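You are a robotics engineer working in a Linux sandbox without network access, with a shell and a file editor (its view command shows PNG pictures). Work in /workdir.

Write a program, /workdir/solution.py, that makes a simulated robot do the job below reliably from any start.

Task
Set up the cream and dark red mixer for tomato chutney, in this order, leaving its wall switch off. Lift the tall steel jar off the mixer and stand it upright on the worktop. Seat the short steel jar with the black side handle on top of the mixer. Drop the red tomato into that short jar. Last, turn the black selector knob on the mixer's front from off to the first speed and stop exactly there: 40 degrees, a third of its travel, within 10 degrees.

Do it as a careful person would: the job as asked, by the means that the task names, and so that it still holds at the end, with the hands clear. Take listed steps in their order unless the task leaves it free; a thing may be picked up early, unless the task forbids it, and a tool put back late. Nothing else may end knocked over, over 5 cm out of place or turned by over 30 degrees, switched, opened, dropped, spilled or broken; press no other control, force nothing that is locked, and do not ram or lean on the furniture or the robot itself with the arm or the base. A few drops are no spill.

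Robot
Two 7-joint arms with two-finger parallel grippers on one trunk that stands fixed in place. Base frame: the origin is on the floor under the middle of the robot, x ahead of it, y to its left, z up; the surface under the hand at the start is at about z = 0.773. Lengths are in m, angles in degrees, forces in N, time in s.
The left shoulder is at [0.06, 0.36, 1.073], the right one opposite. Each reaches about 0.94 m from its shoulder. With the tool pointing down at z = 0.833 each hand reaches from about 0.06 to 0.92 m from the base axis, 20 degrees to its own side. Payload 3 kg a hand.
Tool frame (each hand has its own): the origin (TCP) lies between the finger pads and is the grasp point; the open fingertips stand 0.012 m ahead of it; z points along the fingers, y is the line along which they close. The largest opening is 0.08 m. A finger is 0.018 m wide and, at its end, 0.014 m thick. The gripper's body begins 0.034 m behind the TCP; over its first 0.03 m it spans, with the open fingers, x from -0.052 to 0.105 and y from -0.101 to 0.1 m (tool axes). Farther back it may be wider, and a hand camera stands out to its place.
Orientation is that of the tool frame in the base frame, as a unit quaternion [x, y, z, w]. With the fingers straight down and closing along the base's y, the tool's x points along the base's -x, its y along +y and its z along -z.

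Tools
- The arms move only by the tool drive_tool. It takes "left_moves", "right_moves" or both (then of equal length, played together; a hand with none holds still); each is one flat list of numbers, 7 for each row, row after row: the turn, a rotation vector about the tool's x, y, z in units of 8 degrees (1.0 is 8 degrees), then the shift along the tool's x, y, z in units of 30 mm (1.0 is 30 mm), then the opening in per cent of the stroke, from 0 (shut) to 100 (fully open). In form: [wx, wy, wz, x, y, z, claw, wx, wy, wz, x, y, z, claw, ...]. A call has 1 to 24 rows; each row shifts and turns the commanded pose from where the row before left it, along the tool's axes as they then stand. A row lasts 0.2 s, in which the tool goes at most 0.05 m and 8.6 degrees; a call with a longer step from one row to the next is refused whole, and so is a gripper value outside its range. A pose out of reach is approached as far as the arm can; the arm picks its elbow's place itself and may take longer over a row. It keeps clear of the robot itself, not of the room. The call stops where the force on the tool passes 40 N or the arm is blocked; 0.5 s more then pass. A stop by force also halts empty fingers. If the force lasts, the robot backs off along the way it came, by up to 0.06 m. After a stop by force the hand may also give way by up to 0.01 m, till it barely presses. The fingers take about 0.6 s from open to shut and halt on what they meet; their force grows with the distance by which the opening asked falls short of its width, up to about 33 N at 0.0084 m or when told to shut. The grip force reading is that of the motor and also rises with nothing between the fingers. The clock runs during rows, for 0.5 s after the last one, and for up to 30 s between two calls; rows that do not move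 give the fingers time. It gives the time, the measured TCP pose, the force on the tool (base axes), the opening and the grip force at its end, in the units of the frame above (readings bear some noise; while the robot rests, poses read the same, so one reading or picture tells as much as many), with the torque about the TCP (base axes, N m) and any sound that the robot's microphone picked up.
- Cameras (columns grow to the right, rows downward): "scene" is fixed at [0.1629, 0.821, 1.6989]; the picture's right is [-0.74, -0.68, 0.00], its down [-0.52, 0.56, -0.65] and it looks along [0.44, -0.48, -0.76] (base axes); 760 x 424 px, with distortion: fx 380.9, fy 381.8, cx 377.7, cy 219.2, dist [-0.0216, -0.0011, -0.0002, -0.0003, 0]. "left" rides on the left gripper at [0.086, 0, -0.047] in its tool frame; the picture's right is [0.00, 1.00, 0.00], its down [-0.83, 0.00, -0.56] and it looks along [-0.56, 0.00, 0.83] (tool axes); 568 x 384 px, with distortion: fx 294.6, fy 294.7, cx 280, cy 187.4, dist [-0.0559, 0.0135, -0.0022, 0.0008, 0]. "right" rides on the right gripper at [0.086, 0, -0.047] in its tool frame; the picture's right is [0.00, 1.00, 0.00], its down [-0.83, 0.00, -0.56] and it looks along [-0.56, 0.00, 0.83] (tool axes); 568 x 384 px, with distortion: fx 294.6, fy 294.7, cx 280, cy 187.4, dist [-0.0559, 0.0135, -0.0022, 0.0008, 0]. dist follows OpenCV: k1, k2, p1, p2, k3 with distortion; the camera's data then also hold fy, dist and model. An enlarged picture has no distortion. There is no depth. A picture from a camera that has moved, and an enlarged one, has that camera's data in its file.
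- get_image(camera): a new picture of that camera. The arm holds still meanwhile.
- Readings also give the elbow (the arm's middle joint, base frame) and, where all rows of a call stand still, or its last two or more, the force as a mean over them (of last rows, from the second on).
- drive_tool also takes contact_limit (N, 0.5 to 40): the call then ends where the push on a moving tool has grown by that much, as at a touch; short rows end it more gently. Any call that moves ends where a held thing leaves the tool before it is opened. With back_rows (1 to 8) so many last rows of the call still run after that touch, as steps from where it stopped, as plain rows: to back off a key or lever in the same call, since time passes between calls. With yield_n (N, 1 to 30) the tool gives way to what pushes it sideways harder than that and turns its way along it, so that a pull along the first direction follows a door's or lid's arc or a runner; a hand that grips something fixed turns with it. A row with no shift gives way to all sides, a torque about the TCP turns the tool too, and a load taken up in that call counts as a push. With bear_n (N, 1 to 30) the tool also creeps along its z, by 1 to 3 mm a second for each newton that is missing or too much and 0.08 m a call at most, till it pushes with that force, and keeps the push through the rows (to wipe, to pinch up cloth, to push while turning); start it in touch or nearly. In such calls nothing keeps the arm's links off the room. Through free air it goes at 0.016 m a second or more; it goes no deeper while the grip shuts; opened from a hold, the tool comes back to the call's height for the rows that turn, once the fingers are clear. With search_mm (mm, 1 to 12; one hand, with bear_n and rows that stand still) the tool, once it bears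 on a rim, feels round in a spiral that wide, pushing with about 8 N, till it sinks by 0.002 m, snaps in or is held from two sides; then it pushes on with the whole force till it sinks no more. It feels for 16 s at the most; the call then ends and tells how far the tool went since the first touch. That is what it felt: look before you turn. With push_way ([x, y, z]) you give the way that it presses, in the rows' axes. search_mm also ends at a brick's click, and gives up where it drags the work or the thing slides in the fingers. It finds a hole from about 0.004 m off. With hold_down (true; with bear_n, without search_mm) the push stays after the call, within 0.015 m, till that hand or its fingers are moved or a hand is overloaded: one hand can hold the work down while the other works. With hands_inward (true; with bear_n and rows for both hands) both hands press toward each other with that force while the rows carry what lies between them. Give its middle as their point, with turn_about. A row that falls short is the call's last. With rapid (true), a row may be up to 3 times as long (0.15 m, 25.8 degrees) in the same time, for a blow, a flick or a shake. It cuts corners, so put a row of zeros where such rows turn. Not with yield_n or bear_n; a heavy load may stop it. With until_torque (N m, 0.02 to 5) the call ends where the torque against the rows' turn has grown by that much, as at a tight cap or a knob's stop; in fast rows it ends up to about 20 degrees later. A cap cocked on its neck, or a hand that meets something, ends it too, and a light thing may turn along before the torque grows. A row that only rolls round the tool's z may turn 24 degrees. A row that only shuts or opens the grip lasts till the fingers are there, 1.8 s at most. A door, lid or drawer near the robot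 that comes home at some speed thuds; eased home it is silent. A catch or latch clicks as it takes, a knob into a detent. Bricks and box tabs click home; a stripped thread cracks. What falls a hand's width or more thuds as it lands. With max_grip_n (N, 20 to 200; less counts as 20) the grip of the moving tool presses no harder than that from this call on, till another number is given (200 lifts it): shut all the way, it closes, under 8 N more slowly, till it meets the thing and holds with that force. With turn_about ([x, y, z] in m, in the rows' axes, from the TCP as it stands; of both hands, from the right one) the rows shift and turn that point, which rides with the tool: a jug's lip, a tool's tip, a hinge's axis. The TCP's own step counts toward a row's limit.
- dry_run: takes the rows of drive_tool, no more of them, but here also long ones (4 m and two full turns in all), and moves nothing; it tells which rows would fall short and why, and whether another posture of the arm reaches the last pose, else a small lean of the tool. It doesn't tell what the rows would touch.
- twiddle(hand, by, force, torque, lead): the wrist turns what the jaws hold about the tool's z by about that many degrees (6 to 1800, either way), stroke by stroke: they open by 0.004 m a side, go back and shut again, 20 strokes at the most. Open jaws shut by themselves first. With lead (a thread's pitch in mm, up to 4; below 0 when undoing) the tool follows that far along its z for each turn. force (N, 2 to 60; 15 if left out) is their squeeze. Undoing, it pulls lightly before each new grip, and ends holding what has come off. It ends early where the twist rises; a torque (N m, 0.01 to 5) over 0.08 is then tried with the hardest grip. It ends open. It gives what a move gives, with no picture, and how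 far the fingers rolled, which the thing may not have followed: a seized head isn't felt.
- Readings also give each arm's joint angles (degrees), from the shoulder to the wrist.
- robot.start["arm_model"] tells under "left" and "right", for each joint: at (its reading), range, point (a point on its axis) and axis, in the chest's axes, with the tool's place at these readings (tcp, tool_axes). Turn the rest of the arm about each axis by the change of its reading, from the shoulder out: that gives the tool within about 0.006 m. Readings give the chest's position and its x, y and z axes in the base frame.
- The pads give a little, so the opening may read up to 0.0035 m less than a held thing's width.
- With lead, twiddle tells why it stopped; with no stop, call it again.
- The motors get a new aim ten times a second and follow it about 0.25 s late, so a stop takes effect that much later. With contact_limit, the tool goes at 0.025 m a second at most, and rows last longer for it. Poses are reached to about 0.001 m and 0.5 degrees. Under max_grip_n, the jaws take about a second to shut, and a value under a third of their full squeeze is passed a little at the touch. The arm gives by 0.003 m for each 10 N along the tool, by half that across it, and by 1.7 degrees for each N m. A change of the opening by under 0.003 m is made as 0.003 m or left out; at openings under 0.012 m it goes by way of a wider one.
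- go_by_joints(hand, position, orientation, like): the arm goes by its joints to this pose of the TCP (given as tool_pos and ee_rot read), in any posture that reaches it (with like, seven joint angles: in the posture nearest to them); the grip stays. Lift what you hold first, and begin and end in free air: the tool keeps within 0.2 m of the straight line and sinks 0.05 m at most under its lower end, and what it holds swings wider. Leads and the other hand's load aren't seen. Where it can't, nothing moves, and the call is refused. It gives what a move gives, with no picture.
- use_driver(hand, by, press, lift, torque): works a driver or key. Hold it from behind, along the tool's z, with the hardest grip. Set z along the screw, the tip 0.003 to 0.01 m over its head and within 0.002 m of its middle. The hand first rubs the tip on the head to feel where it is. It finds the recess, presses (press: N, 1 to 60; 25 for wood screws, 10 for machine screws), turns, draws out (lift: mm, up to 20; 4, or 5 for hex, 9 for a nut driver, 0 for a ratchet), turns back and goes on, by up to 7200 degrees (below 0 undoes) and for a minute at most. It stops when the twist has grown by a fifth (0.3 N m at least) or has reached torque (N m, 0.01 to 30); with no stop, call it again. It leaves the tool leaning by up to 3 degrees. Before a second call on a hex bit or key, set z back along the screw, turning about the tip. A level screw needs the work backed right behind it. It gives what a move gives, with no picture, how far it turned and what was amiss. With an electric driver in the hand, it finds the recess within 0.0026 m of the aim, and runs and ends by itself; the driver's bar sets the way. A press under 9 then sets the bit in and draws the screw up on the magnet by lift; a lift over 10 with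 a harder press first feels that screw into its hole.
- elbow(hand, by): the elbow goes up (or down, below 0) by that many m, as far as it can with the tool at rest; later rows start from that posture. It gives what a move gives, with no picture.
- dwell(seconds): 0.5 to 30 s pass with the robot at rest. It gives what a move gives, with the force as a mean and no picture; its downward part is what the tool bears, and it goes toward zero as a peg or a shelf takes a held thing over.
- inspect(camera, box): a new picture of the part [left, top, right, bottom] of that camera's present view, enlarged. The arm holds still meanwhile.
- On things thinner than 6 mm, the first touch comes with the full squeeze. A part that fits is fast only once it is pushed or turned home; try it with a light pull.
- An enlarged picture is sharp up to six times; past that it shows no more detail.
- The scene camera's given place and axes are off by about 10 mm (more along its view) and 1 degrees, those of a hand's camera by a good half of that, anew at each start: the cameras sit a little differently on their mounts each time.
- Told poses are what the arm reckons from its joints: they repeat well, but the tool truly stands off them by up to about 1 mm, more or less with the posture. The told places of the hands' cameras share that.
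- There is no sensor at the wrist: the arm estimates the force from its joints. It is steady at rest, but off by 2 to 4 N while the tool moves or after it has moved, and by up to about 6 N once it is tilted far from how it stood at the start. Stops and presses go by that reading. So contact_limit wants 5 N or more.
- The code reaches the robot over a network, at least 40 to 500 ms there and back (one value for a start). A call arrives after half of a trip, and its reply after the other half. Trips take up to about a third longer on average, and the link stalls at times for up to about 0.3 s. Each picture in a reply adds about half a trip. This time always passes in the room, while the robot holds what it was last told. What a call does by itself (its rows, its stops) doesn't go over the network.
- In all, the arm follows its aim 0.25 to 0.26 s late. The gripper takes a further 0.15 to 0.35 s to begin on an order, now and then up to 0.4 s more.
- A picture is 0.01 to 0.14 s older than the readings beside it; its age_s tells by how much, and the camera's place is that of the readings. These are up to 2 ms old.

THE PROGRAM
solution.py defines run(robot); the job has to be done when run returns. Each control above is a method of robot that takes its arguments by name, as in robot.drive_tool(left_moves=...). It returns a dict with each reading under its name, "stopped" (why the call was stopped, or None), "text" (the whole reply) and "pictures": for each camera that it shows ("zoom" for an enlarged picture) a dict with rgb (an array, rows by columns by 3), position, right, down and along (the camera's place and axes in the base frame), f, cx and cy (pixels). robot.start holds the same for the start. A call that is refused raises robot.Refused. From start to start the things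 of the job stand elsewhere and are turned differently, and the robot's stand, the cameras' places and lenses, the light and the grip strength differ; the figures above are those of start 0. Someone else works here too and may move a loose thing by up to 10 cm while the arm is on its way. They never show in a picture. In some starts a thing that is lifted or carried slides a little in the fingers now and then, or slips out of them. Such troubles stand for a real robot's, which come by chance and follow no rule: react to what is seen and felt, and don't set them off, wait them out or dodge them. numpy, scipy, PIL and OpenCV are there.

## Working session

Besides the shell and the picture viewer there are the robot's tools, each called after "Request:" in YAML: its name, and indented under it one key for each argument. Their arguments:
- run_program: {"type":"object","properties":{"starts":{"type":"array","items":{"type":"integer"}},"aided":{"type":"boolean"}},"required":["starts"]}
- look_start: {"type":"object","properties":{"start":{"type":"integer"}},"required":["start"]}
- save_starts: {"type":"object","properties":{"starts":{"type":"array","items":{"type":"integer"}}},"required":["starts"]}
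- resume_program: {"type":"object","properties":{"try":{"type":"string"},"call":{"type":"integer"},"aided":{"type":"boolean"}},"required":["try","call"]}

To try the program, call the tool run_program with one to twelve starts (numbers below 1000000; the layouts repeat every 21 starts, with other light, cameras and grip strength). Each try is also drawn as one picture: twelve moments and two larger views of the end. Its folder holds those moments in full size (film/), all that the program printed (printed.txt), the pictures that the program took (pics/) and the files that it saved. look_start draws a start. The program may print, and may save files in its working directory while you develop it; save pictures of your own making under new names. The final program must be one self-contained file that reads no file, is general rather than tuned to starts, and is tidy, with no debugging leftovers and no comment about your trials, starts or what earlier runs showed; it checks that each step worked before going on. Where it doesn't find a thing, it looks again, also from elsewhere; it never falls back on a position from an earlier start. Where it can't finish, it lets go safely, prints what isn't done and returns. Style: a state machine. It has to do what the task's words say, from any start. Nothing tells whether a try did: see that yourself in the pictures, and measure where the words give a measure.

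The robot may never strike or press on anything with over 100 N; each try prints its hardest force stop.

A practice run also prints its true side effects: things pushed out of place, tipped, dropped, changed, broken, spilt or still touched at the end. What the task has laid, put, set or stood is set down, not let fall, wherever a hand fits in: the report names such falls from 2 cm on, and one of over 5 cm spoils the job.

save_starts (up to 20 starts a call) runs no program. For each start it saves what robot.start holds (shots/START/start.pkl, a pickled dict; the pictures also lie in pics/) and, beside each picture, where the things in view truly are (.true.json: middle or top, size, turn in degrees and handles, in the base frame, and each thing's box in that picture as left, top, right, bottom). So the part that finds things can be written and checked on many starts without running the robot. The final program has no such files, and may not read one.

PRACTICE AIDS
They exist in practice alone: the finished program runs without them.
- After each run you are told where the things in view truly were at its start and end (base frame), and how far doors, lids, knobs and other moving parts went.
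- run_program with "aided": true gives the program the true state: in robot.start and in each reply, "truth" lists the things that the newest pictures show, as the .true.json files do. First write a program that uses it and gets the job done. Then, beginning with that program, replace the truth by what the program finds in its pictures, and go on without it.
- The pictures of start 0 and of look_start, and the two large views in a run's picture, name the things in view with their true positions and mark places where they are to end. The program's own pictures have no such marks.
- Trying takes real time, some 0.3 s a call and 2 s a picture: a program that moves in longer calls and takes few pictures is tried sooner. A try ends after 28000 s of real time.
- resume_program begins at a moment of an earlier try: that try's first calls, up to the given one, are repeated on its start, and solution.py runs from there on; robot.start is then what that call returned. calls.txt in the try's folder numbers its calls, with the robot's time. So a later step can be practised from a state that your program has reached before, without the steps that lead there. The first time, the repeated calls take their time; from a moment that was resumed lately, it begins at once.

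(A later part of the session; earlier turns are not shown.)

```bash
cd /workdir && cat src/h_job.py dev/z_dev.py dev/lg.sh build.sh
```

```text
# ---------------------------------------------------------------- the job

STEPS = ("stand the tall jar on the worktop", "seat the short jar on the mixer",
         "drop the tomato into the short jar", "turn the knob to the first speed")
SURVEY_LANE = vectors([-0.39, -0.32, -0.40, -0.32, -0.40, -0.32], [-0.17, -0.12, -0.05, 0.03, 0.11, 0.19], 0.0)
MOST_ATTEMPTS = 14


class Job:
    """The state machine. Each state is a method that returns the next state, or None at the end."""

    def __init__(self, robot):
        self.robot = robot
        self.arm, self.other = Arm(robot, "right"), Arm(robot, "left")
        self.mixer = self.room = self.worktop = None
        self.tall_jar = self.short_jar = self.tomato = None
        self.done = [False] * len(STEPS)
        self.plan, self.loaded, self.attempts = None, False, 0

    def run(self):
        state = self.find_mixer
        while state:
            trace("STATE", state.__name__)
            try:
                state = state()
            except (Setback, self.robot.Refused) as setback:
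                print("Setback in %s: %s" % (state.__name__, setback))
                trace("SETBACK", setback)
                self.attempts += 1
                state = self.recover if self.attempts < MOST_ATTEMPTS + 3 else None
        for step, done in zip(STEPS, self.done):
            if not done:
                print("Not done: " + step)

    # -- what the states share

    @property
    def seat(self):
        return self.mixer.raised(SEAT_HEIGHT)

    def on_mixer(self, thing):
        return thing is not None and self.mixer.local(thing.origin)[2] > 0.5 * SEAT_HEIGHT

    def things(self):
        return [(MIXER_SHAPE, self.mixer), (KNOB_SHAPE, self.mixer), (TALL_SHAPE, self.tall_jar),
                (SHORT_SHAPE, self.short_jar), (TOMATO_SHAPE, self.tomato)]

    def room_without(self, *shapes):
        return self.room.plus(*(posts(shape, pose) for shape, pose in self.things() if shape not in shapes))

    def go(self, goal, arm=None):
        arm = arm or self.arm
        before = self.mixer.place([-0.3, 0.0, 0.0])
        detours = [Pose(before + 0.46 * UP, attitude(arm.bearing(before), 80.0, arm.side * roll)) for roll in (90.0, 0.0, 170.0)]
        arm.travel(goal, self.room_without(), goal.raised(0.15), *detours)

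    def look_from(self, target, distance, dip, roll, skew=0.0):
        self.arm.set_jaws(STROKE)
        self.go(viewing_pose(target, distance, self.arm.bearing(target) + skew, dip, self.arm.side * roll))
        return self.arm.look()

    def begin(self, plan):
        self.go(plan.entry)
        self.plan = plan
        self.arm.set_jaws(plan.opening)

    def take_hold(self, least, most):
        self.arm.set_jaws(0.0)
        if not least <= self.arm.width <= most:
            raise Setback("the grip missed")

    def carry(self, *poses, pace=0.03):
        width, self.loaded = self.arm.width, True
        self.arm.move(*poses, pace=pace)
        if self.arm.width < 0.5 * width:
            raise Setback("the load was lost")

    def set_down(self, pose, slack):
        """Lowers the load onto what bears it, and tells how far over `pose` that was."""
        if not self.arm.feel(pose.raised(-slack)):
            raise Setback("the load met nothing to stand on")
        self.arm.move(self.arm.aim.raised(0.001))
        return self.arm.pose.origin[2] - pose.origin[2]

    def let_go(self, opening, rise):
        self.arm.set_jaws(opening)
        self.loaded = False
        self.arm.move(self.arm.aim.raised(0.03), pace=0.008)
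        self.arm.move(self.arm.aim.raised(rise - 0.03))
        self.plan = None

    # -- states that look

    def find_mixer(self):
        views = [View(picture, np.zeros(6)) for name, picture in self.robot.start["pictures"].items() if name != "scene"]
        self.mixer = find_mixer(views)
        if self.mixer is None:
            return None
        self.room = Room(self.mixer, np.full(GRID.shape[:2], 0.33))
        self.tall_jar = self.seat
        if self.mixer.origin[1] > 0.0:
            self.arm, self.other = self.other, self.arm
        return self.calibrate

    def calibrate(self):
        """Parks the other arm, then measures the mixer's pose and how the working arm's camera sits."""
        other = self.other
        self.go(Pose(other.chain.shoulder + [0.30, 0.08 * other.side, 0.22], attitude(15.0 * other.side, 85.0)), other)
        views, sightings = [], []
        for distance, dip, roll in ((0.41, 39.0, 0.0), (0.42, 55.0, 80.0), (0.45, 64.0, 160.0)):
            views.append(self.look_from(self.mixer.place([-0.03, 0.0, 0.18]), distance, dip, roll))
            sightings.append(sight_mixer(self.arm.enlarge(views[-1], self.mixer.place([-0.05, 0.0, 0.12]), 0.10), self.mixer))
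        sightings, fingers = [s for s in sightings if s], sight_fingers(views, self.arm.pose)
        if len(sightings) < 2:
            raise Setback("the mixer was not seen clearly")
        for width in (30.0, 5.0, 1.0):
            self.mixer = fit_mixer(sightings, self.mixer, width, self.arm.mount, fingers)
        trace("mixer", self.mixer.origin, self.mixer.heading, len(sightings), len(fingers), self.arm.mount)
        return self.inspect_mixer

    def inspect_mixer(self):
        """Finds out what is on the mixer."""
        views = [self.look_from(self.seat.place([0.0, 0.0, 0.09]), 0.33, dip, 172.0) for dip in (86.0, 71.0)]
        tall = find_ring(views, TALL_RIM, self.seat, (0.01, 0.01))
        seated = find_ring(views, SHORT_RIM, self.seat, (0.012, 0.012))
        self.done[1] = seated is not None and norm(seated - self.seat.origin) < 0.008
        self.done[2] = self.done[1] and tomato_in_jar(views[0], seated)
        short = upright(seated) if self.done[1] else None
        if tall is None and short is None:
            short = fit_standing_jar(views, self.seat.raised(0.012), 0.02, 0.01, 8.0)
        trace("on mixer", tall, self.done, short and (self.seat.local(short.origin), short.tilt))
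        if tall is not None or self.on_mixer(self.tall_jar):
            self.tall_jar = None if tall is None else self.seat
        self.short_jar = short and short @ upright(np.zeros(3), find_handle(views, short.origin))
        return self.survey

    def survey(self):
        """Finds out what stands on the worktop, and picks the next step."""
        shift = 0.02 * level(120.0 * self.attempts) * (self.attempts > 0)
        views = [self.look_from(self.mixer.place(station + shift), 0.55, 90.0, 172.0) for station in SURVEY_LANE]
        front, reach = self.mixer @ upright([-0.32, 0.14, 0.0]), (0.24, 0.34)
        if not self.on_mixer(self.tall_jar):
            foot = find_ring(views, TALL_RIM, front, reach)
            self.tall_jar = None if foot is None else upright(foot, self.tall_jar.heading if self.tall_jar else 0.0)
        self.done[0] = self.tall_jar is not None and not self.on_mixer(self.tall_jar)
        if not self.on_mixer(self.short_jar):
            foot = find_ring(views, SHORT_RIM, front, reach)
            self.short_jar = None if foot is None else upright(foot, find_handle(views, foot))
        middle = None if self.done[2] else find_tomato(views, self.mixer.origin[2])
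        self.tomato = None if middle is None else upright(middle - TOMATO_MIDDLE * UP)
        heights, self.worktop = relief(views, self.mixer)
        known = [post for thing in self.things() for post in posts(*thing)]
        self.room = Room(self.mixer, clutter(heights, self.mixer, known))
        trace("survey", self.done, [None if p is None else (self.mixer.local(p.origin), p.heading) for p in (self.tall_jar, self.short_jar, self.tomato)])
        states = ((self.tall_jar, self.take_tall_jar), (self.short_jar, self.take_short_jar),
                  (self.tomato, self.take_tomato), (self.mixer, self.turn_knob))
        for done, step, (thing, state) in zip(self.done, STEPS, states):
            if not done and thing is None:
                raise Setback("nothing was found to " + step)
            if not done:
                return state
        return None

    # -- states that act

    def take_tall_jar(self):
        arm, seat = self.arm, self.seat.origin
        later = [knob_plans(arm, self.room.plus(posts(MIXER_SHAPE, self.mixer)), self.mixer, FIRST_SPEED)]
        if self.short_jar:
            later.append(short_jar_plans(arm, self.room_without(TALL_SHAPE, SHORT_SHAPE), self.short_jar, seat))
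        if self.tomato:
            later.append(tomato_plans(arm, self.room_without(TALL_SHAPE, SHORT_SHAPE, TOMATO_SHAPE), self.tomato.place([0, 0, TOMATO_MIDDLE]), seat))
        room = self.room_without(TALL_SHAPE)
        inland = ndimage.distance_transform_edt(self.worktop, CELL) > 0.085
        spots = self.mixer.place(GRID[::2, ::2][(inland & (np.abs(GRID[..., 1]) < 0.33))[::2, ::2]])
        spots = spots[room.distance(spots + 0.1 * UP) > 0.085]
        self.begin(tall_jar_plans(arm, room, self.tall_jar, spots, later).best(STEPS[0]))
        arm.creep(self.plan.grip)
        self.take_hold(0.015, 0.045)
        self.carry(self.plan.lift, pace=0.012)
        return self.stand_tall_jar

    def stand_tall_jar(self):
        plan = self.plan
        self.carry(plan.over, plan.place.raised(0.03))
        height = self.set_down(plan.place, 0.012)
        trace("tall jar down", height)
        if height > 0.018:
            raise Setback("something is under the tall jar")
        self.tall_jar = plan.place @ plan.grip.inverse() @ self.tall_jar
        self.let_go(plan.opening, 0.15)
        return self.inspect_mixer

    def take_short_jar(self):
        arm = self.arm
        self.begin(short_jar_plans(arm, self.room_without(SHORT_SHAPE), self.short_jar, self.seat.origin).best(STEPS[1]))
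        plan = self.plan
        for hover in (0.12, 0.05):
            arm.creep(plan.grip.raised(hover))
            seen = fit_standing_jar([arm.look()], self.short_jar, 0.006)
            if seen is None or norm(seen.origin - self.short_jar.origin) > 0.015:
                raise Setback("the short jar is no longer where it was")
            plan.grip, self.short_jar = (pose.shifted(seen.origin - self.short_jar.origin) for pose in (plan.grip, self.short_jar))
        arm.creep(plan.grip)
        self.take_hold(0.0, 0.012)
        arm.look()
        self.carry(plan.grip.raised(0.03), pace=0.01)
        arm.look()
        self.carry(plan.lift)
        return self.seat_short_jar

    def seat_short_jar(self):
        arm, plan = self.arm, self.plan
        held = plan.grip.inverse() @ self.short_jar
        self.carry(plan.over)

        def measure():
            jar = fit_held_jar(arm.look(), arm.pose, arm.pose @ held)
            if jar is None:
                raise Setback("the short jar is not in the fingers")
            trace("held", self.seat.local(jar.origin), jar.tilt, jar.heading, "moved", held.origin - arm.pose.local(jar.origin))
            return arm.pose.inverse() @ jar

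        for nudge in [np.zeros(3)] * 2 + list(0.004 * level(np.array([0.0, 180.0, 90.0, 270.0]))):
            for hover in (0.045, 0.032):
                held = measure()
                seated = upright(self.seat.origin + nudge, (arm.pose @ held).heading)
                self.carry(seated.raised(hover) @ held.inverse(), pace=0.01)
            height = self.set_down(seated @ held.inverse(), 0.012)
            held = measure()
            trace("short jar down", height)
            if height < 0.01 and (arm.pose @ held).tilt < 6.0:
                self.short_jar = seated
                self.let_go(0.024, 0.09)
                return self.inspect_mixer
            self.carry(arm.aim.raised(0.05 - height), pace=0.01)
        raise Setback("the short jar does not go into its seat")

    def take_tomato(self):
        arm, middle = self.arm, self.tomato.place([0, 0, TOMATO_MIDDLE])
        room = self.room_without(TOMATO_SHAPE, SHORT_SHAPE).plus(posts(HANDLE_SHAPE, self.short_jar))
        self.begin(tomato_plans(arm, room, middle, self.short_jar.origin).best(STEPS[2]))
        plan = self.plan
        for hover in (0.10, 0.05):
            arm.creep(plan.grip.raised(hover))
            seen = find_tomato([arm.look()], self.mixer.origin[2])
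            if seen is None or norm(seen - middle) > 0.015:
                raise Setback("the tomato is no longer where it was")
            trace("tomato off by", seen - middle)
            plan.grip, middle = plan.grip.shifted(seen - middle), seen
        arm.creep(plan.grip)
        for opening in np.arange(0.0625, 0.036, -0.0031):
            arm.set_jaws(opening)
            trace("squeeze", opening, arm.width, arm.squeeze)
            if arm.squeeze > 5.5:
                break
        else:
            raise Setback("the grip missed")
        arm.look()
        self.carry(plan.grip.raised(0.03), pace=0.01)
        self.carry(plan.lift)
        return self.drop_tomato

    def drop_tomato(self):
        arm, plan = self.arm, self.plan
        self.carry(plan.over)
        arm.look()
        if arm.feel(plan.place) and norm(arm.pose.origin - plan.place.origin) > 0.012:
            raise Setback("the tomato met the jar's rim")
        for _ in range(4):
            arm.set_jaws(arm.opening + 0.0031)
            trace("squeeze", arm.opening, arm.width, arm.squeeze)
            if arm.squeeze < 0.6:
                break
        arm.look()
        self.tomato = None
        self.let_go(arm.opening, 0.08)
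        return self.inspect_mixer

    def turn_knob(self):
        arm = self.arm

        def read():
            angle = read_knob(arm.enlarge(arm.look(), self.mixer.place(KNOB_FACE), 0.03), self.mixer)
            trace("knob at", angle)
            return angle

        self.begin(knob_plans(arm, self.room_without(KNOB_SHAPE), self.mixer, FIRST_SPEED).best(STEPS[3]))
        plan = self.plan
        arm.creep(plan.near)
        read()
        arm.creep(plan.grip)
        self.take_hold(0.025, 0.05)
        arm.move(plan.turned, pace=0.005)
        arm.set_jaws(plan.opening)
        arm.move(plan.clear, pace=0.01)
        angle = read()
        self.done[3] = angle is not None and abs(angle - FIRST_SPEED) < 8.0
        arm.move(plan.leave)
        self.plan = None
        return None

    def recover(self):
        """Puts back what the hand still holds, lets go, draws the hand clear and looks afresh."""
        arm, plan = self.arm, self.plan
        if plan and self.loaded:
            arm.move(arm.aim.raised(max(plan.lift.origin[2] - arm.aim.origin[2], 0.0)), plan.lift, plan.grip.raised(0.04), pace=0.02)
            arm.feel(plan.grip)
        if plan:
            self.let_go(plan.opening, max(plan.entry.origin[2] - arm.aim.origin[2], 0.08))
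        if self.attempts >= MOST_ATTEMPTS:
            return None
        return self.inspect_mixer if arm.mount.any() else self.find_mixer


def run(robot):
    Job(robot).run()


# ---- development recorder
import pickle as _pickle, time as _time
np.set_printoptions(precision=4, suppress=True, linewidth=200)
_log = open("log.txt", "w", buffering=1)
_rec = []
_state = [None]
def trace(*a):
    if a[0] == "STATE": _state[0] = a[1]
    print(*[round(float(x), 4) if isinstance(x, (float, np.floating)) else x for x in a], file=_log)
class _Spy:
    def __init__(s, robot): s._r = robot; s.job = None
    def __getattr__(s, name):
        f = getattr(s._r, name)
        if name in ("start", "Refused"): return f
        def call(**kw):
            try: r = f(**kw)
            except s._r.Refused as e:
                trace("  REFUSED", name, e); raise
            h = kw.get("hand") or kw.get("camera") or ("left" if "left_moves" in kw else "right")
            if name in ("get_image", "inspect"):
                a = s.job.arm
                p = {k: v for k, v in r["pictures"]["zoom" if name == "inspect" else h].items() if k != "rgb"}
                _rec.append(dict(state=_state[0], kind=name, hand=h, cam=p, mount=a.mount.copy(), truth=r.get("truth"),
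                                 tool=(np.array(a.pose.origin), np.array(a.pose.axes)), width=a.width,
                                 things=[None if t is None else (np.array(t.origin), np.array(t.axes)) for _, t in s.job.things()],
                                 plan=None if s.job.plan is None else {k: (np.array(v.origin), np.array(v.axes)) for k, v in vars(s.job.plan).items() if isinstance(v, Pose)}))
                trace("  pic", len(_rec) - 1, name, [(t["name"], t.get("centre"), t.get("yaw"), t.get("tilt"), t.get("now"), t.get("foot_top_z")) for t in r.get("truth") or [] if _state[0] not in ("survey", "calibrate") and t["name"] in _WHAT.get(_state[0].split("_")[1], ())])
            else:
                extra = [l for l in r["text"].split("\n") if not l.startswith(("left_", "right_", "time", "chest")) and "joints allow" not in l]
                trace("  " + name[:5], h[0], "t", r["time"], r[h + "_tool_pos"], "F", r[h + "_force"], "w", r[h + "_width"], "g", r[h + "_grip_force"], "q", [round(x) for x in r[h + "_joint angles"]], extra or "")
            return r
        return call
_WHAT = dict(tall=["tall mixer jar"], short=["small mixer jar"], tomato=["ripe tomato"], knob=["mixer speed knob"], mixer=["tall mixer jar", "small mixer jar", "ripe tomato"])
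_glide = Arm.glide
def _g(self, goal, pace, **o):
    out = _glide(self, goal, pace, **o)
    e = 1000 * (self.pose.origin - self.aim.origin); w = np.degrees(rotation_vector(self.aim.axes.T @ self.pose.axes))
    if norm(e) > 1.5 or norm(w) > 0.8: trace("    off", e.round(1), w.round(1))
    return out
Arm.glide = _g
def run(robot):
    spy = _Spy(robot); spy.job = Job(spy)
    try: spy.job.run()
    finally: _pickle.dump(_rec, open("rec.pkl", "wb"))
MOST_ATTEMPTS = 3
#!/bin/sh
# usage: lg.sh run from-state
sed -n "/STATE $2/,\$p" /workdir/runs/$1/log.txt | grep -v "^travel 1\|go_by\|get_image \[\]\|inspect \[\]" | sed 's/np.float64//g; s/array//g; s/the force on the tool changed by as much as was asked.*/TOUCH/; s/ (right hand)//; s/ (left hand)//' | cut -c1-${4:-190} | head -${3:-50}
#!/bin/sh
cd /workdir && cat src/[a-h]_*.py dev/z_dev.py > solution.py && python3 -m py_compile solution.py
```

```bash
cd /workdir && ./build.sh && echo ok
```

```text
ok
```

Request:
run_program:
  starts: [1,4,15]
  aided: true

```text
start 1: the program ran to its end; ended at 341 s after 184 calls; force stops 0; side effects: none; picture: runs/026_start1/film.png
truly, at the start (base frame, m): tall mixer jar middle [0.841, -0.077, 1.015], turned -3.0 degrees; main worktop top [0.663, 0.735, 0.77], turned -3.0 degrees; small mixer jar middle [0.481, 0.034, 0.822], turned 24.0 degrees; mixer jar seat top [0.817, -0.075, 0.929], turned -3.0 degrees; ripe tomato middle [0.407, -0.101, 0.788], turned 14.0 degrees; mixer speed knob middle [0.705, -0.069, 0.837], turned to 0.0 degrees (shut 0.0, open 120.0); tall mixer jar lid middle [0.817, -0.075, 1.121], turned -3.0 degrees; pressure cooker lid middle [0.541, -0.407, 1.065], turned 147.0 degrees; pressure cooker middle [0.551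, -0.413, 0.967], turned 147.0 degrees; puri press lid middle [0.661, 0.407, 0.893], turned to 110.0 degrees (shut 0.0, open 110.0); mixer grinder middle [0.817, -0.075, 0.86], turned -93.0 degrees; kadhi ladle middle [0.965, 0.357, 1.244], turned -93.0 degrees
truly, at the end (base frame, m): tall mixer jar middle [0.414, 0.283, 0.855], turned 38.0 degrees; main worktop top [0.663, 0.735, 0.77], turned -3.0 degrees; small mixer jar middle [0.832, -0.057, 0.982], turned 53.0 degrees; mixer jar seat top [0.817, -0.075, 0.929], turned -3.0 degrees; ripe tomato middle [0.836, -0.085, 0.982], turned 22.0 degrees; mixer speed knob middle [0.705, -0.069, 0.837], turned to 39.5 degrees (shut 0.0, open 120.0); mixer grinder middle [0.817, -0.075, 0.86], turned -93.0 degrees; peppercorn cup middle [0.778, 0.107, 0.807], turned 2.0 degrees; mixer grinder plug middle [0.967, -0.224, 0.944], turned -93.0 degrees; pressure cooker lid middle [0.541, -0.407, 1.065], turned 147.0 degrees; tall mixer jar lid middle [0.395, 0.268, 0.961], turned 38.0 degrees; brass pestle middle [0.724, 0.23, 0.857], turned -3.0 degrees; mixer wall switch middle [0.956, -0.304, 0.949], turned to -11.0 degrees (shut -11.0, open 11.0); pressure cooker middle [0.551, -0.413, 0.967], turned 147.0 degrees; mixer grinder cord middle [0.95, -0.179, 0.805]; brass mortar middle [0.616, 0.267, 0.812], turned -3.0 degrees
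truly, parts that move: mixer speed knob turns from 0 (shut) to 120 (open) degrees: 0 at the start, 0 to 39.5 on the way, 39.5 at the end; puri press lid turns from 0 (shut) to 110 (open) degrees: 110 at the start, 110 to 110 on the way, 110 at the end; mixer wall switch turns from -11 (shut) to 11 (open) degrees: -11 at the start, -11 to -11 on the way, -11 at the end; coconut scraper crank turns from 0 (shut) to 360 (open) degrees: -0.4 at the start, -0.4 to -0.4 on the way, -0.4 at the end; mixer coupler turns from 0 (shut) to 360 (open) degrees: -0 at the start, -0 to -0 on the way, -0 at the end; top ladle drawer slides from 0 (shut) to 430 (open) mm: 0 at the start, 0 to 0 on the way, 0 at the end; middle ladle drawer slides from 0 (shut) to 430 (open) mm: 48 at the start, 48 to 48 on the way, 48 at the end; large burner knob turns from 0 (shut) to 160 (open) degrees: 0 at the start, 0 to 0 on the way, 0 at the end
Setback in take_short_jar: the short jar is no longer where it was

start 4: the program ran to its end; ended at 429 s after 238 calls; force stops 0; side effects: ripe tomato broken; picture: runs/026_start4/film.png
truly, at the start (base frame, m): tall mixer jar middle [0.91, -0.352, 1.018], turned 0.0 degrees; main worktop top [0.683, 0.447, 0.773], turned 0.0 degrees; small mixer jar middle [0.472, -0.108, 0.826], turned 104.0 degrees; mixer jar seat top [0.885, -0.352, 0.933], turned 0.0 degrees; ripe tomato middle [0.464, -0.418, 0.791], turned -169.0 degrees; mixer speed knob middle [0.774, -0.353, 0.841], turned to 0.0 degrees (shut 0.0, open 120.0); puri press lid middle [0.701, 0.12, 0.897], turned to 110.0 degrees (shut 0.0, open 110.0); tall mixer jar lid middle [0.885, -0.352, 1.125], turned 0.0 degrees; pressure cooker lid middle [0.63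, -0.7, 1.069], turned 150.0 degrees; brass mortar middle [0.664, -0.023, 0.816], turned 0.0 degrees; small mixer jar lid middle [0.484, 0.146, 0.794], turned 0.0 degrees; pressure cooker middle [0.64, -0.706, 0.97], turned 150.0 degrees
truly, at the end (base frame, m): tall mixer jar middle [0.647, -0.192, 0.858], turned 1.0 degrees; main worktop top [0.683, 0.447, 0.773], turned 0.0 degrees; small mixer jar middle [0.874, -0.332, 0.986], turned 126.0 degrees; mixer jar seat top [0.885, -0.352, 0.933], turned 0.0 degrees; mixer speed knob middle [0.774, -0.353, 0.841], turned to 40.0 degrees (shut 0.0, open 120.0); tall mixer jar lid middle [0.623, -0.192, 0.965], turned 1.0 degrees; mixer grinder middle [0.885, -0.352, 0.864], turned -90.0 degrees; mixer grinder plug middle [1.044, -0.492, 0.948], turned -90.0 degrees; pressure cooker lid middle [0.63, -0.7, 1.069], turned 150.0 degrees; peppercorn cup middle [0.836, -0.173, 0.811], turned 6.0 degrees; pressure cooker middle [0.64, -0.706, 0.97], turned 150.0 degrees; mixer wall switch middle [1.038, -0.572, 0.953], turned to -11.0 degrees (shut -11.0, open 11.0); mixer grinder cord middle [1.025, -0.448, 0.809]; brass pestle middle [0.774, -0.053, 0.861], turned 0.0 degrees
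truly, parts that move: mixer speed knob turns from 0 (shut) to 120 (open) degrees: 0 at the start, 0 to 40 on the way, 40 at the end; puri press lid turns from 0 (shut) to 110 (open) degrees: 110 at the start, 110 to 110 on the way, 110 at the end; mixer wall switch turns from -11 (shut) to 11 (open) degrees: -11 at the start, -11 to -11 on the way, -11 at the end; coconut scraper crank turns from 0 (shut) to 360 (open) degrees: -0.4 at the start, -0.4 to -0.4 on the way, -0.4 at the end; mixer coupler turns from 0 (shut) to 360 (open) degrees: 0 at the start, 0 to 0 on the way, 0 at the end; top ladle drawer slides from 0 (shut) to 430 (open) mm: 51 at the start, 51 to 51 on the way, 51 at the end; middle ladle drawer slides from 0 (shut) to 430 (open) mm: 75.9 at the start, 75.9 to 75.9 on the way, 75.9 at the end

start 15: the program ran to its end; ended at 314 s after 158 calls; force stops 0; side effects: none; picture: runs/026_start15/film.png
truly, at the start (base frame, m): tall mixer jar middle [0.898, 0.043, 1.029], turned 2.0 degrees; main worktop top [0.647, 0.835, 0.784], turned 2.0 degrees; small mixer jar middle [0.608, 0.148, 0.837], turned 96.0 degrees; ripe tomato middle [0.507, 0.368, 0.802], turned -99.0 degrees; mixer speed knob middle [0.762, 0.039, 0.852], turned to 0.0 degrees (shut 0.0, open 120.0); pressure cooker lid middle [0.629, -0.313, 1.08], turned 152.0 degrees; tall mixer jar lid middle [0.874, 0.042, 1.136], turned 2.0 degrees; pressure cooker middle [0.639, -0.318, 0.981], turned 152.0 degrees; puri press lid middle [0.675, 0.509, 0.908], turned to 110.0 degrees (shut 0.0, open 110.0)
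truly, at the end (base frame, m): tall mixer jar middle [0.46, -0.138, 0.869], turned -14.0 degrees; main worktop top [0.647, 0.835, 0.784], turned 2.0 degrees; small mixer jar middle [0.889, 0.058, 0.997], turned 37.0 degrees; mixer jar seat top [0.874, 0.042, 0.944], turned 2.0 degrees; mixer speed knob middle [0.762, 0.039, 0.852], turned to 40.3 degrees (shut 0.0, open 120.0); mixer grinder middle [0.874, 0.042, 0.875], turned -88.0 degrees; mixer grinder plug middle [1.036, -0.093, 0.959], turned -88.0 degrees; tall mixer jar lid middle [0.436, -0.132, 0.976], turned -14.0 degrees; pressure cooker lid middle [0.629, -0.313, 1.08], turned 152.0 degrees; peppercorn cup middle [0.819, 0.221, 0.822], turned 7.0 degrees; pressure cooker middle [0.639, -0.318, 0.981], turned 152.0 degrees; mixer wall switch middle [1.033, -0.173, 0.964], turned to -11.0 degrees (shut -11.0, open 11.0); mixer grinder cord middle [1.016, -0.049, 0.82]; brass pestle middle [0.754, 0.338, 0.872], turned 2.0 degrees
truly, parts that move: mixer speed knob turns from 0 (shut) to 120 (open) degrees: 0 at the start, 0 to 40.3 on the way, 40.3 at the end; puri press lid turns from 0 (shut) to 110 (open) degrees: 110 at the start, 110 to 110 on the way, 110 at the end; mixer wall switch turns from -11 (shut) to 11 (open) degrees: -11 at the start, -11 to -11 on the way, -11 at the end; large burner knob turns from 0 (shut) to 160 (open) degrees: 0 at the start, 0 to 0 on the way, 0 at the end; top ladle drawer slides from 0 (shut) to 430 (open) mm: 0 at the start, 0 to 0 on the way, 0 at the end; mixer coupler turns from 0 (shut) to 360 (open) degrees: 0 at the start, 0 to 0 on the way, 0 at the end; coconut scraper crank turns from 0 (shut) to 360 (open) degrees: -0.4 at the start, -0.4 to -0.4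 on the way, -0.4 at the end
```

```bash
cd /workdir && dev/lg.sh 026_start4 take_tomato 90 220
```

```text
STATE take_tomato
plan drop the tomato into the short jar 1890 -0.2303 34.2104 1.0226 [('grip', (70.0), (82.0)), ('place', (65.0), (91.0))]
  drive r t 239.3 [0.4647, -0.4183, 1.0309] F [0.1, -0.3, 1.8] w 0.0799 g 0.1 q [-10, -9, 1, 133, 0, 76, 0] 
  drive r t 244.4 [0.4652, -0.4188, 0.9636] F [-0.8, -2.4, 1.5] w 0.0799 g 0.2 q [-10, -4, 1, 137, 0, 66, 0] 
  drive r t 249.4 [0.4647, -0.4182, 0.8952] F [-0.6, -0.1, 2.3] w 0.0799 g 0.1 q [-9, 4, 1, 140, 0, 56, 0] 
  pic 49 get_image [('ripe tomato', [0.464, -0.418, 0.791], -169.0, 22, None, [0.757, 0.826])]
tomato off by [-0.0013 -0.0001  0.    ]
  drive r t 253.6 [0.4634, -0.4185, 0.846] F [-0.4, -1.1, 3.0] w 0.0799 g 0.0 q [-9, 11, 1, 141, 0, 48, 0] 
  pic 50 get_image [('ripe tomato', [0.464, -0.418, 0.791], -169.0, 22, None, [0.757, 0.826])]
tomato off by [-0.0004  0.0002  0.    ]
  drive r t 257.8 [0.4625, -0.418, 0.7957] F [0.9, 0.5, 3.4] w 0.0799 g 0.2 q [-9, 18, 1, 140, 0, 41, 0] 
  drive r t 259.2 [0.4625, -0.418, 0.7958] F [0.9, 0.5, 3.3] w 0.0619 g 0.0 q [-9, 18, 1, 140, 0, 41, 0] 
squeeze 0.0625 0.0619 0.0
  drive r t 260.7 [0.4625, -0.418, 0.7958] F [0.9, 0.5, 3.3] w 0.059 g 0.1 q [-9, 18, 1, 140, 0, 41, 0] 
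squeeze 0.0594 0.059 0.1
  drive r t 261.8 [0.4625, -0.418, 0.7958] F [1.0, 0.5, 3.3] w 0.056 g 0.1 q [-9, 18, 1, 140, 0, 41, 0] 
squeeze 0.0563 0.056 0.1
  drive r t 263.3 [0.4625, -0.4181, 0.7958] F [0.9, 0.2, 3.4] w 0.0536 g 2.3 q [-9, 18, 1, 140, 0, 41, 0] 
squeeze 0.0532 0.0536 2.3
  drive r t 264.8 [0.4624, -0.418, 0.7957] F [0.8, 0.4, 3.3] w 0.0455 g 20.7 q [-9, 18, 1, 140, 0, 41, 0] ['stopped in row 2: the held thing left the tool; the commanded pose is now the measured one']
squeeze 0.0501 0.0455 20.7
  pic 51 get_image [('ripe tomato', [0.464, -0.419, 0.791], -169.0, 22, None, [0.757, 0.826])]
  drive r t 266.6 [0.4624, -0.418, 0.8252] F [-2.2, -1.2, -0.2] w 0.0499 g 0.0 q [-9, 14, 1, 141, 0, 45, 0] 
  drive r t 270.2 [0.4629, -0.419, 1.0988] F [-0.4, -2.0, 1.9] w 0.0499 g 0.0 q [-9, -13, 0, 126, 0, 87, 0] 
    off [-2.1 -0.7  0.6] [-0.1 -0.1 -0.2]
STATE drop_tomato
  drive r t 275.4 [0.887, -0.3515, 1.0997] F [-1.9, -0.6, 1.9] w 0.0499 g 0.0 q [-2, 40, 4, 63, -2, 51, 1] 
    off [-2.   0.3  1.5] [-0.4  0.   0.2]
  pic 52 get_image [('ripe tomato', [0.464, -0.419, 0.791], -169.0, 22, None, [0.757, 0.826])]
  drive r t 280.5 [0.8868, -0.351, 1.0358] F [-0.7, -1.5, 2.4] w 0.0499 g 0.1 q [-2, 42, 3, 70, -2, 43, 1] 
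    off [-2.2  0.8  2.6] [-0.4  0.   0.3]
  drive r t 281.5 [0.8867, -0.3512, 1.0346] F [-0.6, -0.8, 3.8] w 0.0527 g 0.0 q [-2, 42, 4, 70, -2, 43, 1] 
squeeze 0.0532 0.0527 0.0
  pic 53 get_image [('ripe tomato', [0.464, -0.419, 0.791], -169.0, 22, None, [0.757, 0.826])]
  drive r t 283.7 [0.8866, -0.3508, 1.0652] F [0.2, 0.8, 0.4] w 0.0527 g 0.1 q [-2, 41, 4, 68, -2, 47, 1] 
    off [-2.4  1.   2. ] [-0.6  0.  -0.1]
  drive r t 284.9 [0.8866, -0.3512, 1.1154] F [-0.7, 0.0, 0.7] w 0.0527 g 0.1 q [-2, 40, 4, 61, -2, 54, 0] 
    off [-2.4  0.6  2.2] [-0.6 -0.1 -0.3]
STATE inspect_mixer
  drive r t 286.5 [0.8866, -0.3512, 1.1151] F [-0.7, 0.0, 0.5] w 0.0797 g 0.1 q [-2, 40, 4, 61, -2, 54, 0] 
  pic 54 get_image [('tall mixer jar', [0.647, -0.192, 0.858], 1.0, 0, None, [0.773, 0.944]), ('small mixer jar', [0.873, -0.332, 0.986], 126.0, 0, None, [0.933, 1.038]), ('ripe tomato', [0.464, -0.419, 0.791], -169.0, 2
  pic 55 get_image [('tall mixer jar', [0.647, -0.192, 0.858], 1.0, 0, None, [0.773, 0.944]), ('small mixer jar', [0.873, -0.332, 0.986], 126.0, 0, None, [0.933, 1.038]), ('ripe tomato', [0.464, -0.419, 0.791], -169.0, 2
ring 0.0675 0.15
ring 0.055 0.77
red share 0.0
on mixer None [True, np.True_, np.False_, False] (([0.003 , 0.0011, 0.    ]), (0.0))
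STATE survey
ring 0.0675 0.88
survey [True, np.True_, np.False_, False] [(([-0.2619,  0.16  ,  0.    ]), (0.9566071259585215)), (([0.003 , 0.0011, 0.16  ]), (124.0)), (([-0.4215, -0.0654,  0.    ]), (0.0))]
STATE take_tomato
plan drop the tomato into the short jar 1890 -0.2303 34.187 1.0226 [('grip', (70.0), (82.0)), ('place', (65.0), (91.0))]
  drive r t 317.8 [0.4647, -0.4189, 1.0307] F [-0.5, -0.8, 1.5] w 0.0797 g 0.1 q [-8, -9, 0, 133, 0, 77, 0] 
  drive r t 322.9 [0.465, -0.4192, 0.9627] F [0.5, -1.6, 2.0] w 0.0797 g 0.0 q [-8, -4, 0, 137, 0, 66, 0] 
  drive r t 327.9 [0.4643, -0.4188, 0.8953] F [-0.3, 0.4, 1.8] w 0.0797 g 0.1 q [-8, 4, -1, 140, 0, 56, 0] 
  pic 62 get_image [('ripe tomato', [0.464, -0.419, 0.791], -169.0, 22, None, [0.757, 0.826])]
tomato off by [-0.0012 -0.0001  0.    ]
  drive r t 332.1 [0.4639, -0.419, 0.8458] F [0.1, -1.7, 1.5] w 0.0797 g 0.0 q [-8, 11, -1, 141, 0, 49, 0] 
  pic 63 get_image [('ripe tomato', [0.464, -0.419, 0.791], -169.0, 22, None, [0.757, 0.826])]
tomato off by [-0.0002  0.0003  0.    ]
  drive r t 336.3 [0.4629, -0.419, 0.7961] F [0.0, -0.8, 2.4] w 0.0797 g 0.0 q [-8, 18, -1, 140, 0, 42, 0] 
  drive r t 337.7 [0.4629, -0.419, 0.796] F [0.1, -0.8, 2.4] w 0.0628 g 0.1 q [-8, 18, -1, 140, 0, 42, -1] 
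squeeze 0.0625 0.0628 0.1
  drive r t 339.2 [0.4629, -0.419, 0.796] F [0.0, -0.8, 2.4] w 0.0598 g 0.1 q [-8, 18, -1, 140, 0, 42, -1] 
squeeze 0.0594 0.0598 0.1
  drive r t 340.2 [0.4629, -0.419, 0.796] F [0.0, -0.8, 2.4] w 0.0558 g 0.0 q [-8, 18, -1, 140, 0, 42, -1] 
squeeze 0.0563 0.0558 0.0
  drive r t 341.8 [0.4629, -0.419, 0.796] F [0.1, -0.9, 2.3] w 0.0527 g 0.2 q [-8, 18, -1, 140, 0, 42, -1] 
squeeze 0.0532 0.0527 0.2
  drive r t 342.8 [0.4629, -0.419, 0.796] F [0.0, -0.9, 2.5] w 0.0499 g 0.5 q [-8, 18, -1, 140, 1, 42, -1] 
squeeze 0.0501 0.0499 0.5
  drive r t 344.2 [0.4629, -0.419, 0.796] F [0.0, -0.8, 2.3] w 0.0473 g 5.6 q [-8, 18, -1, 140, 1, 42, -1] 
squeeze 0.047 0.0473 5.6
  pic 64 get_image [('ripe tomato', [0.464, -0.42, 0.791], -169.0, 22, None, [0.757, 0.826])]
  drive r t 346.0 [0.4627, -0.4185, 0.8258] F [1.2, -0.7, -3.4] w 0.0473 g 6.1 q [-8, 14, -1, 141, 0, 46, 0] 
  drive r t 349.6 [0.4644, -0.4187, 1.0986] F [-0.2, -1.1, -1.8] w 0.0473 g 5.6 q [-7, -13, -1, 126, 0, 87, 0] 
STATE drop_tomato
  drive r t 354.8 [0.8894, -0.3522, 1.0983] F [-3.6, 1.1, 1.9] w 0.0473 g 5.4 q [-1, 41, 2, 62, -2, 52, 1] 
  pic 65 get_image [('ripe tomato', [0.894, -0.352, 1.096], -157.0, 32, None, [1.061, 1.131])]
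  drive r t 359.8 [0.8896, -0.3523, 1.0334] F [0.2, -1.0, 0.4] w 0.0473 g 6.3 q [-1, 43, 2, 69, -2, 44, 1] 
  drive r t 360.9 [0.8895, -0.3523, 1.0336] F [0.2, -1.0, 1.3] w 0.0502 g 0.2 q [-1, 43, 2, 69, -2, 44, 1] 
squeeze 0.0501 0.0502 0.2
  pic 66 get_image [('ripe tomato', [0.905, -0.339, 0.984], 151.0, 9, None, [0.955, 1.012])]
  drive r t 363.1 [0.8894, -0.3518, 1.0636] F [0.2, -0.5, -0.3] w 0.0502 g 0.3 q [-1, 42, 2, 66, -2, 47, 1] 
  drive r t 364.3 [0.8893, -0.3524, 1.1137] F [1.0, 0.3, -0.2] w 0.0502 g 0.0 q [-1, 41, 2, 60, -2, 54, 1] 
STATE inspect_mixer
  drive r t 365.7 [0.8893, -0.3525, 1.1135] F [0.8, 0.4, -0.1] w 0.0799 g 0.0 q [-1, 41, 2, 60, -2, 54, 1] 
  pic 67 get_image [('tall mixer jar', [0.647, -0.192, 0.858], 1.0, 0, None, [0.773, 0.944]), ('small mixer jar', [0.874, -0.332, 0.986], 126.0, 0, None, [0.933, 1.038]), ('ripe tomato', [0.905, -0.339, 0.984], 152.0, 9,
  pic 68 get_image [('tall mixer jar', [0.647, -0.192, 0.858], 1.0, 0, None, [0.773, 0.944]), ('small mixer jar', [0.874, -0.332, 0.986], 126.0, 0, None, [0.933, 1.038]), ('ripe tomato', [0.905, -0.339, 0.984], 152.0, 9,
ring 0.0675 0.09
ring 0.055 0.63
```

View /workdir/runs/026_start4/film.png

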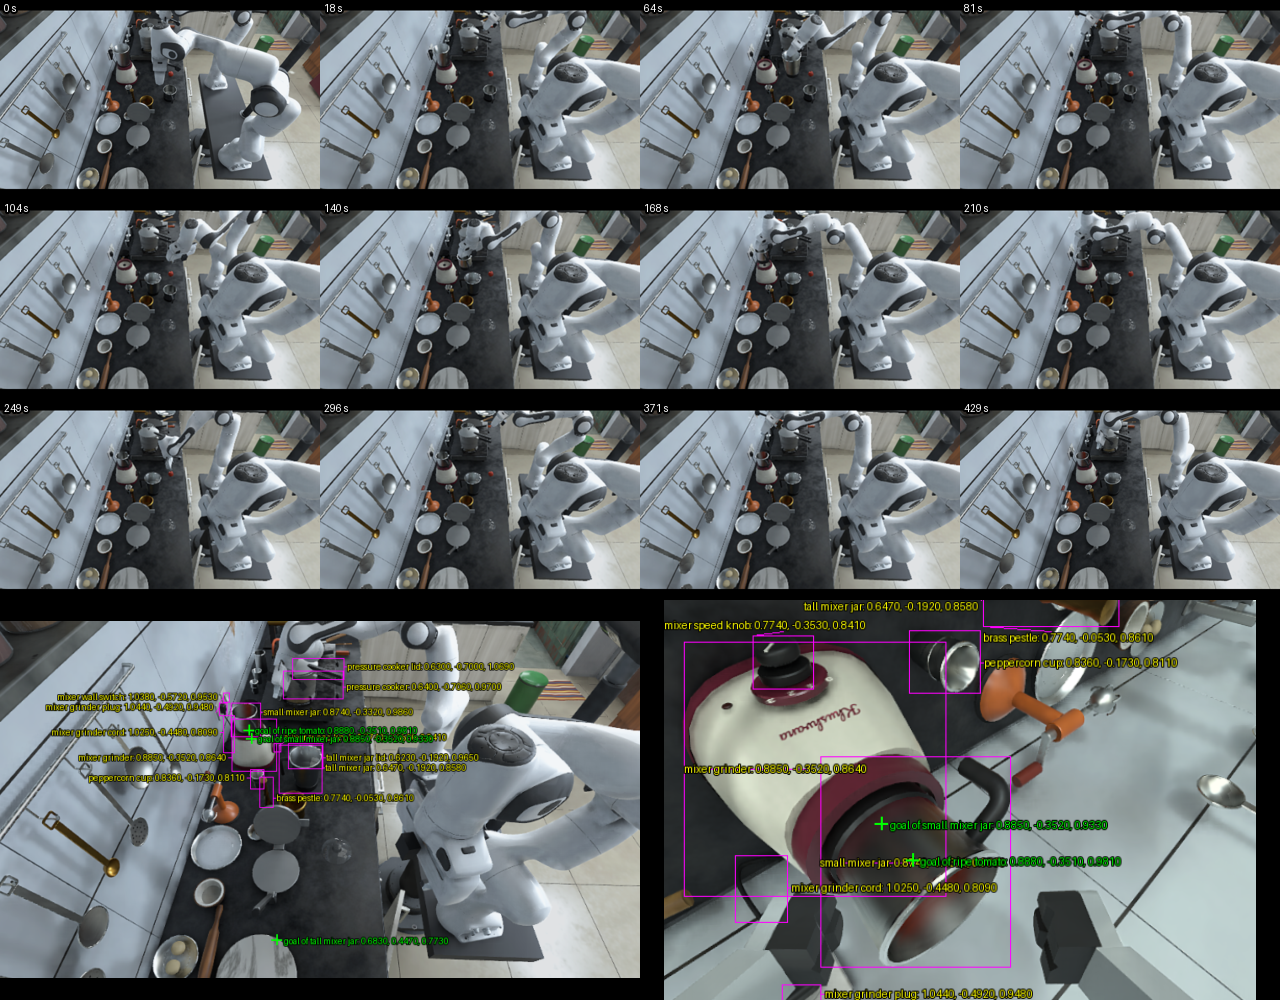

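```bash
cd /workdir && for r in 026_start1 026_start15; do echo $r; grep -h "^squeeze\|red share\|knob at\|^mark" runs/$r/log.txt; done; grep -l "left the tool" runs/*/log.txt runs/*/printed.txt 2>/dev/null; ls old dev; grep -n "tomato\|left the" runs/026_start4/calls.txt | head; sed -n 150,162p runs/026_start4/calls.txt
```

```text
026_start1
red share 0.0
squeeze 0.0625 0.0626 0.1
squeeze 0.0594 0.0595 0.1
squeeze 0.0563 0.0565 0.0
squeeze 0.0532 0.0534 0.1
squeeze 0.0501 0.0488 4.8
squeeze 0.047 0.047 1.2
squeeze 0.0439 0.0466 15.8
squeeze 0.047 0.0475 0.0
red share 0.3875
mark 858 [0.0038 0.0007 0.    ] [ 0.     -0.001   0.0073]
knob at -0.0809
mark 854 [0.0038 0.0008 0.    ] [ 0.     -0.0056  0.0054]
knob at 39.3333
026_start15
red share 0.0
squeeze 0.0625 0.0621 0.1
squeeze 0.0594 0.0589 0.0
squeeze 0.0563 0.056 0.0
squeeze 0.0532 0.0531 0.1
squeeze 0.0501 0.0505 4.2
squeeze 0.047 0.0493 8.4
squeeze 0.0501 0.0481 0.0
red share 0.4276
mark 824 [0.0039 0.0007 0.    ] [0.     0.0007 0.0074]
knob at -0.0391
mark 826 [0.0037 0.0007 0.    ] [ 0.     -0.0038  0.0053]
knob at 40.4348
runs/026_start4/log.txt
dev:
data.py
e1.py
e2.py
e3.py
e4.py
e5.py
e6.py
e7.py
fitdims.py
fitmodel.py
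kin.py
lg.sh
lib0.py
lst.py
mont.py
rec.py
rel.py
t_cal.py
t_dims.py
t_fing.py
t_held.py
t_knob.py
t_mixer.py
t_ortho.py
t_plan.py
t_prof.py
t_relief.py
t_spot.py
t_survey.py
t_sweep.py
t_things.py
t_views.py
z_dev.py

old:
a_base.py
b_view.py
c_mixer.py
d_things.py
e_room.py
150 257.8 s drive_tool
151 259.2 s drive_tool
152 260.7 s drive_tool
153 261.8 s drive_tool
154 263.3 s drive_tool
155 264.8 s drive_tool
156 264.9 s get_image
157 266.6 s drive_tool
158 270.2 s drive_tool
159 275.4 s drive_tool
160 275.6 s get_image
161 280.5 s drive_tool
162 281.5 s drive_tool
```

```bash
cd /workdir && dev/lg.sh 026_start4 turn_knob 40 220; dev/lg.sh 026_start15 turn_knob 40 220
```

```text
STATE turn_knob
plan turn the knob to the first speed 63 -1.0136 23.5855 0.0755 [('grip', (75.0), (90.0))]
  drive r t 393.8 [0.7498, -0.353, 1.0989] F [-0.4, -0.8, 2.3] w 0.0551 g 0.1 q [1, 16, -1, 98, 0, 51, 0] 
  drive r t 398.8 [0.7496, -0.3532, 1.0328] F [-0.1, 0.2, 2.5] w 0.0551 g 0.1 q [1, 19, -1, 103, 0, 43, 0] 
  drive r t 403.9 [0.7494, -0.3531, 0.9658] F [0.7, 1.5, 2.5] w 0.0551 g 0.1 q [1, 24, 0, 106, 0, 35, 0] 
  drive r t 408.9 [0.7492, -0.3533, 0.8989] F [0.7, -0.5, 2.6] w 0.0551 g 0.1 q [1, 30, 0, 107, 0, 27, 0] 
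  pic 75 get_image [('mixer speed knob', [0.774, -0.353, 0.841], None, None, 0.0, None)]
  pic 76 inspect [('mixer speed knob', [0.774, -0.353, 0.841], None, None, 0.0, None)]
mark 925 [0.0041 0.0008 0.    ] [0.     0.0001 0.0069]
knob at -0.1634
  drive r t 413.9 [0.7645, -0.3529, 0.8412] F [-1.0, 0.7, 2.5] w 0.0551 g 0.2 q [1, 39, 0, 103, 0, 23, 0] 
  drive r t 415.5 [0.7634, -0.3529, 0.8404] F [-4.3, 1.1, 2.2] w 0.0315 g 43.0 q [1, 39, 0, 103, 0, 23, 0] 
  drive r t 420.9 [0.7635, -0.3525, 0.8408] F [-5.4, 1.3, 3.1] w 0.0315 g 42.9 q [-34, 48, 34, 98, 30, 35, -31] ['heard: click']
    off [-1.7  0.9 -0.4] [ 0.   0.2 -0.1]
  drive r t 422.8 [0.7634, -0.3525, 0.8407] F [-1.1, 0.5, 2.3] w 0.0554 g 0.0 q [-34, 48, 34, 98, 30, 35, -31] 
  drive r t 425.4 [0.7495, -0.3905, 0.8857] F [-1.6, -0.6, 0.0] w 0.0554 g 0.1 q [-39, 42, 35, 101, 31, 40, -32] 
  pic 77 get_image [('mixer speed knob', [0.774, -0.353, 0.841], None, None, 40.0, None)]
  pic 78 inspect [('mixer speed knob', [0.774, -0.353, 0.841], None, None, 40.0, None)]
mark 913 [0.004  0.0008 0.    ] [ 0.     -0.0039  0.0053]
knob at 39.972
  drive r t 428.6 [0.7491, -0.3907, 1.0863] F [-0.4, -0.5, 0.1] w 0.0554 g 0.2 q [-42, 24, 36, 96, 32, 58, -20] 
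STATE turn_knob
plan turn the knob to the first speed 63 -0.4209 18.1606 0.6296 [('grip', (65.0), (92.0))]
  drive l t 277.2 [0.7261, 0.041, 1.1067] F [-1.1, -0.8, 1.2] w 0.0551 g 0.0 q [27, 21, 0, 93, -11, 42, 36] 
  drive l t 282.4 [0.7265, 0.0408, 1.0393] F [0.9, -1.4, 0.2] w 0.0551 g 0.0 q [27, 24, -1, 98, -12, 34, 38] 
  drive l t 287.5 [0.7259, 0.0407, 0.9728] F [-0.7, -1.7, 0.6] w 0.0551 g 0.2 q [28, 29, -2, 100, -14, 27, 40] 
  drive l t 292.7 [0.7258, 0.0404, 0.9064] F [-0.5, -1.2, 0.4] w 0.0551 g 0.0 q [29, 36, -4, 101, -15, 20, 42] 
  pic 50 get_image [('mixer speed knob', [0.762, 0.039, 0.852], None, None, 0.0, None)]
  pic 51 inspect [('mixer speed knob', [0.762, 0.039, 0.852], None, None, 0.0, None)]
mark 824 [0.0039 0.0007 0.    ] [0.     0.0007 0.0074]
knob at -0.0391
  drive l t 298.1 [0.7514, 0.037, 0.8521] F [0.5, -2.7, -1.6] w 0.0551 g 0.1 q [28, 45, -4, 93, -15, 18, 42] 
  drive l t 299.9 [0.7497, 0.0382, 0.8502] F [-6.4, 0.9, -1.0] w 0.0316 g 35.1 q [28, 45, -4, 94, -15, 18, 42] 
  drive l t 305.4 [0.7496, 0.0393, 0.8509] F [-10.7, 3.6, -1.7] w 0.0316 g 34.4 q [47, 57, -21, 73, -30, 55, 47] ['heard: click']
    off [-2.4  1.9 -1.3] [0.2 0.3 0. ]
  drive l t 307.3 [0.7496, 0.0393, 0.8509] F [-1.6, -2.4, -1.8] w 0.0554 g 0.1 q [47, 57, -21, 73, -30, 55, 47] 
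  drive l t 310.0 [0.727, 0.0044, 0.8963] F [-0.2, -0.3, -0.3] w 0.0554 g 0.1 q [50, 52, -21, 73, -30, 60, 47] 
  pic 52 get_image [('mixer speed knob', [0.762, 0.039, 0.852], None, None, 40.3, None)]
  pic 53 inspect [('mixer speed knob', [0.762, 0.039, 0.852], None, None, 40.3, None)]
mark 826 [0.0037 0.0007 0.    ] [ 0.     -0.0038  0.0053]
knob at 40.4348
  drive l t 313.8 [0.7269, 0.0045, 1.0964] F [-0.4, -0.8, -2.6] w 0.0554 g 0.1 q [50, 42, -21, 63, -29, 77, 35] 
```

```bash
cd /workdir && ls runs; for f in runs/0{0,1}*/printed.txt; do echo "== $f $(wc -l < $f)"; done | head -50; cat dev/e6.py | head -60
```

```text
003_start18
004_start4
005_start4
006_start4
007_start0
007_start10
007_start3
007_start9
008_start22
008_start23
008_start26
008_start27
008_start28
008_start29
008_start33
008_start35
008_start36
008_start41
009_start4
010_start4
011_start0
011_start22
012_start0
013_start0
014_start0
015_start0
016_start0
017_start0
018_start4
019_start1
020_start1
021_start1
022_start1
023_start1
024_start1
025_start1
025_start15
025_start4
026_start1
026_start15
026_start4
== runs/003_start18/printed.txt 31
== runs/004_start4/printed.txt 10
== runs/005_start4/printed.txt 16
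== runs/006_start4/printed.txt 22
== runs/007_start0/printed.txt 18
== runs/007_start10/printed.txt 18
== runs/007_start3/printed.txt 18
== runs/007_start9/printed.txt 18
== runs/008_start22/printed.txt 0
== runs/008_start23/printed.txt 0
== runs/008_start26/printed.txt 0
== runs/008_start27/printed.txt 0
== runs/008_start28/printed.txt 0
== runs/008_start29/printed.txt 0
== runs/008_start33/printed.txt 0
== runs/008_start35/printed.txt 0
== runs/008_start36/printed.txt 0
== runs/008_start41/printed.txt 0
== runs/009_start4/printed.txt 27
== runs/010_start4/printed.txt 1
== runs/011_start0/printed.txt 0
== runs/011_start22/printed.txt 20
== runs/012_start0/printed.txt 0
== runs/013_start0/printed.txt 0
== runs/014_start0/printed.txt 1
== runs/015_start0/printed.txt 0
== runs/016_start0/printed.txt 1
== runs/017_start0/printed.txt 0
== runs/018_start4/printed.txt 0
== runs/019_start1/printed.txt 5
import sys
def run(robot):
    sys.stdout=open('log.txt','w',buffering=1)
    b=Bot(robot); Z=np.array([0,0,1.]); t=np.array(b.T['ripe tomato']['centre'])
    h='right'; K=Chain(robot.start,h); B=bearing(t-K.shoulder)
    def to(p,R):
        q,e=K.solve(p[None],R[None]); print(e); b.joints(h,p,R,like=np.degrees(q[0]))
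    to(t+0.35*Z,att(B,85,0)); b.go(h,(t+0.12*Z,None)); b.pic(h); t=np.array(b.T['ripe tomato']['centre'])
    b.go(h,(t+0.08*Z,None),(t+0.004*Z,None),step=0.02); b.jaw(h,0,1,max_grip_n=20);  b.jaw(h,0,3)
    sj=b.T['small mixer jar']; c=np.array(sj['centre'])-rz(sj['yaw'])@[0.0265,0,0.0525]
    b.go(h,(t+0.2*Z,None),(c+0.2*Z,att(20,80,0)),(c+0.13*Z,None),step=0.02); b.pic(h)
    b.go(h,(c+0.105*Z,None),step=0.003,contact_limit=6); b.pic(h); print(b.T['ripe tomato'])
    b.jaw(h,b.last[h+'_width']+0.009); b.pic(h); print(b.T['ripe tomato']); b.go(h,(c+0.2*Z,None),step=0.02); b.pic(h); print(b.T['ripe tomato'])
```

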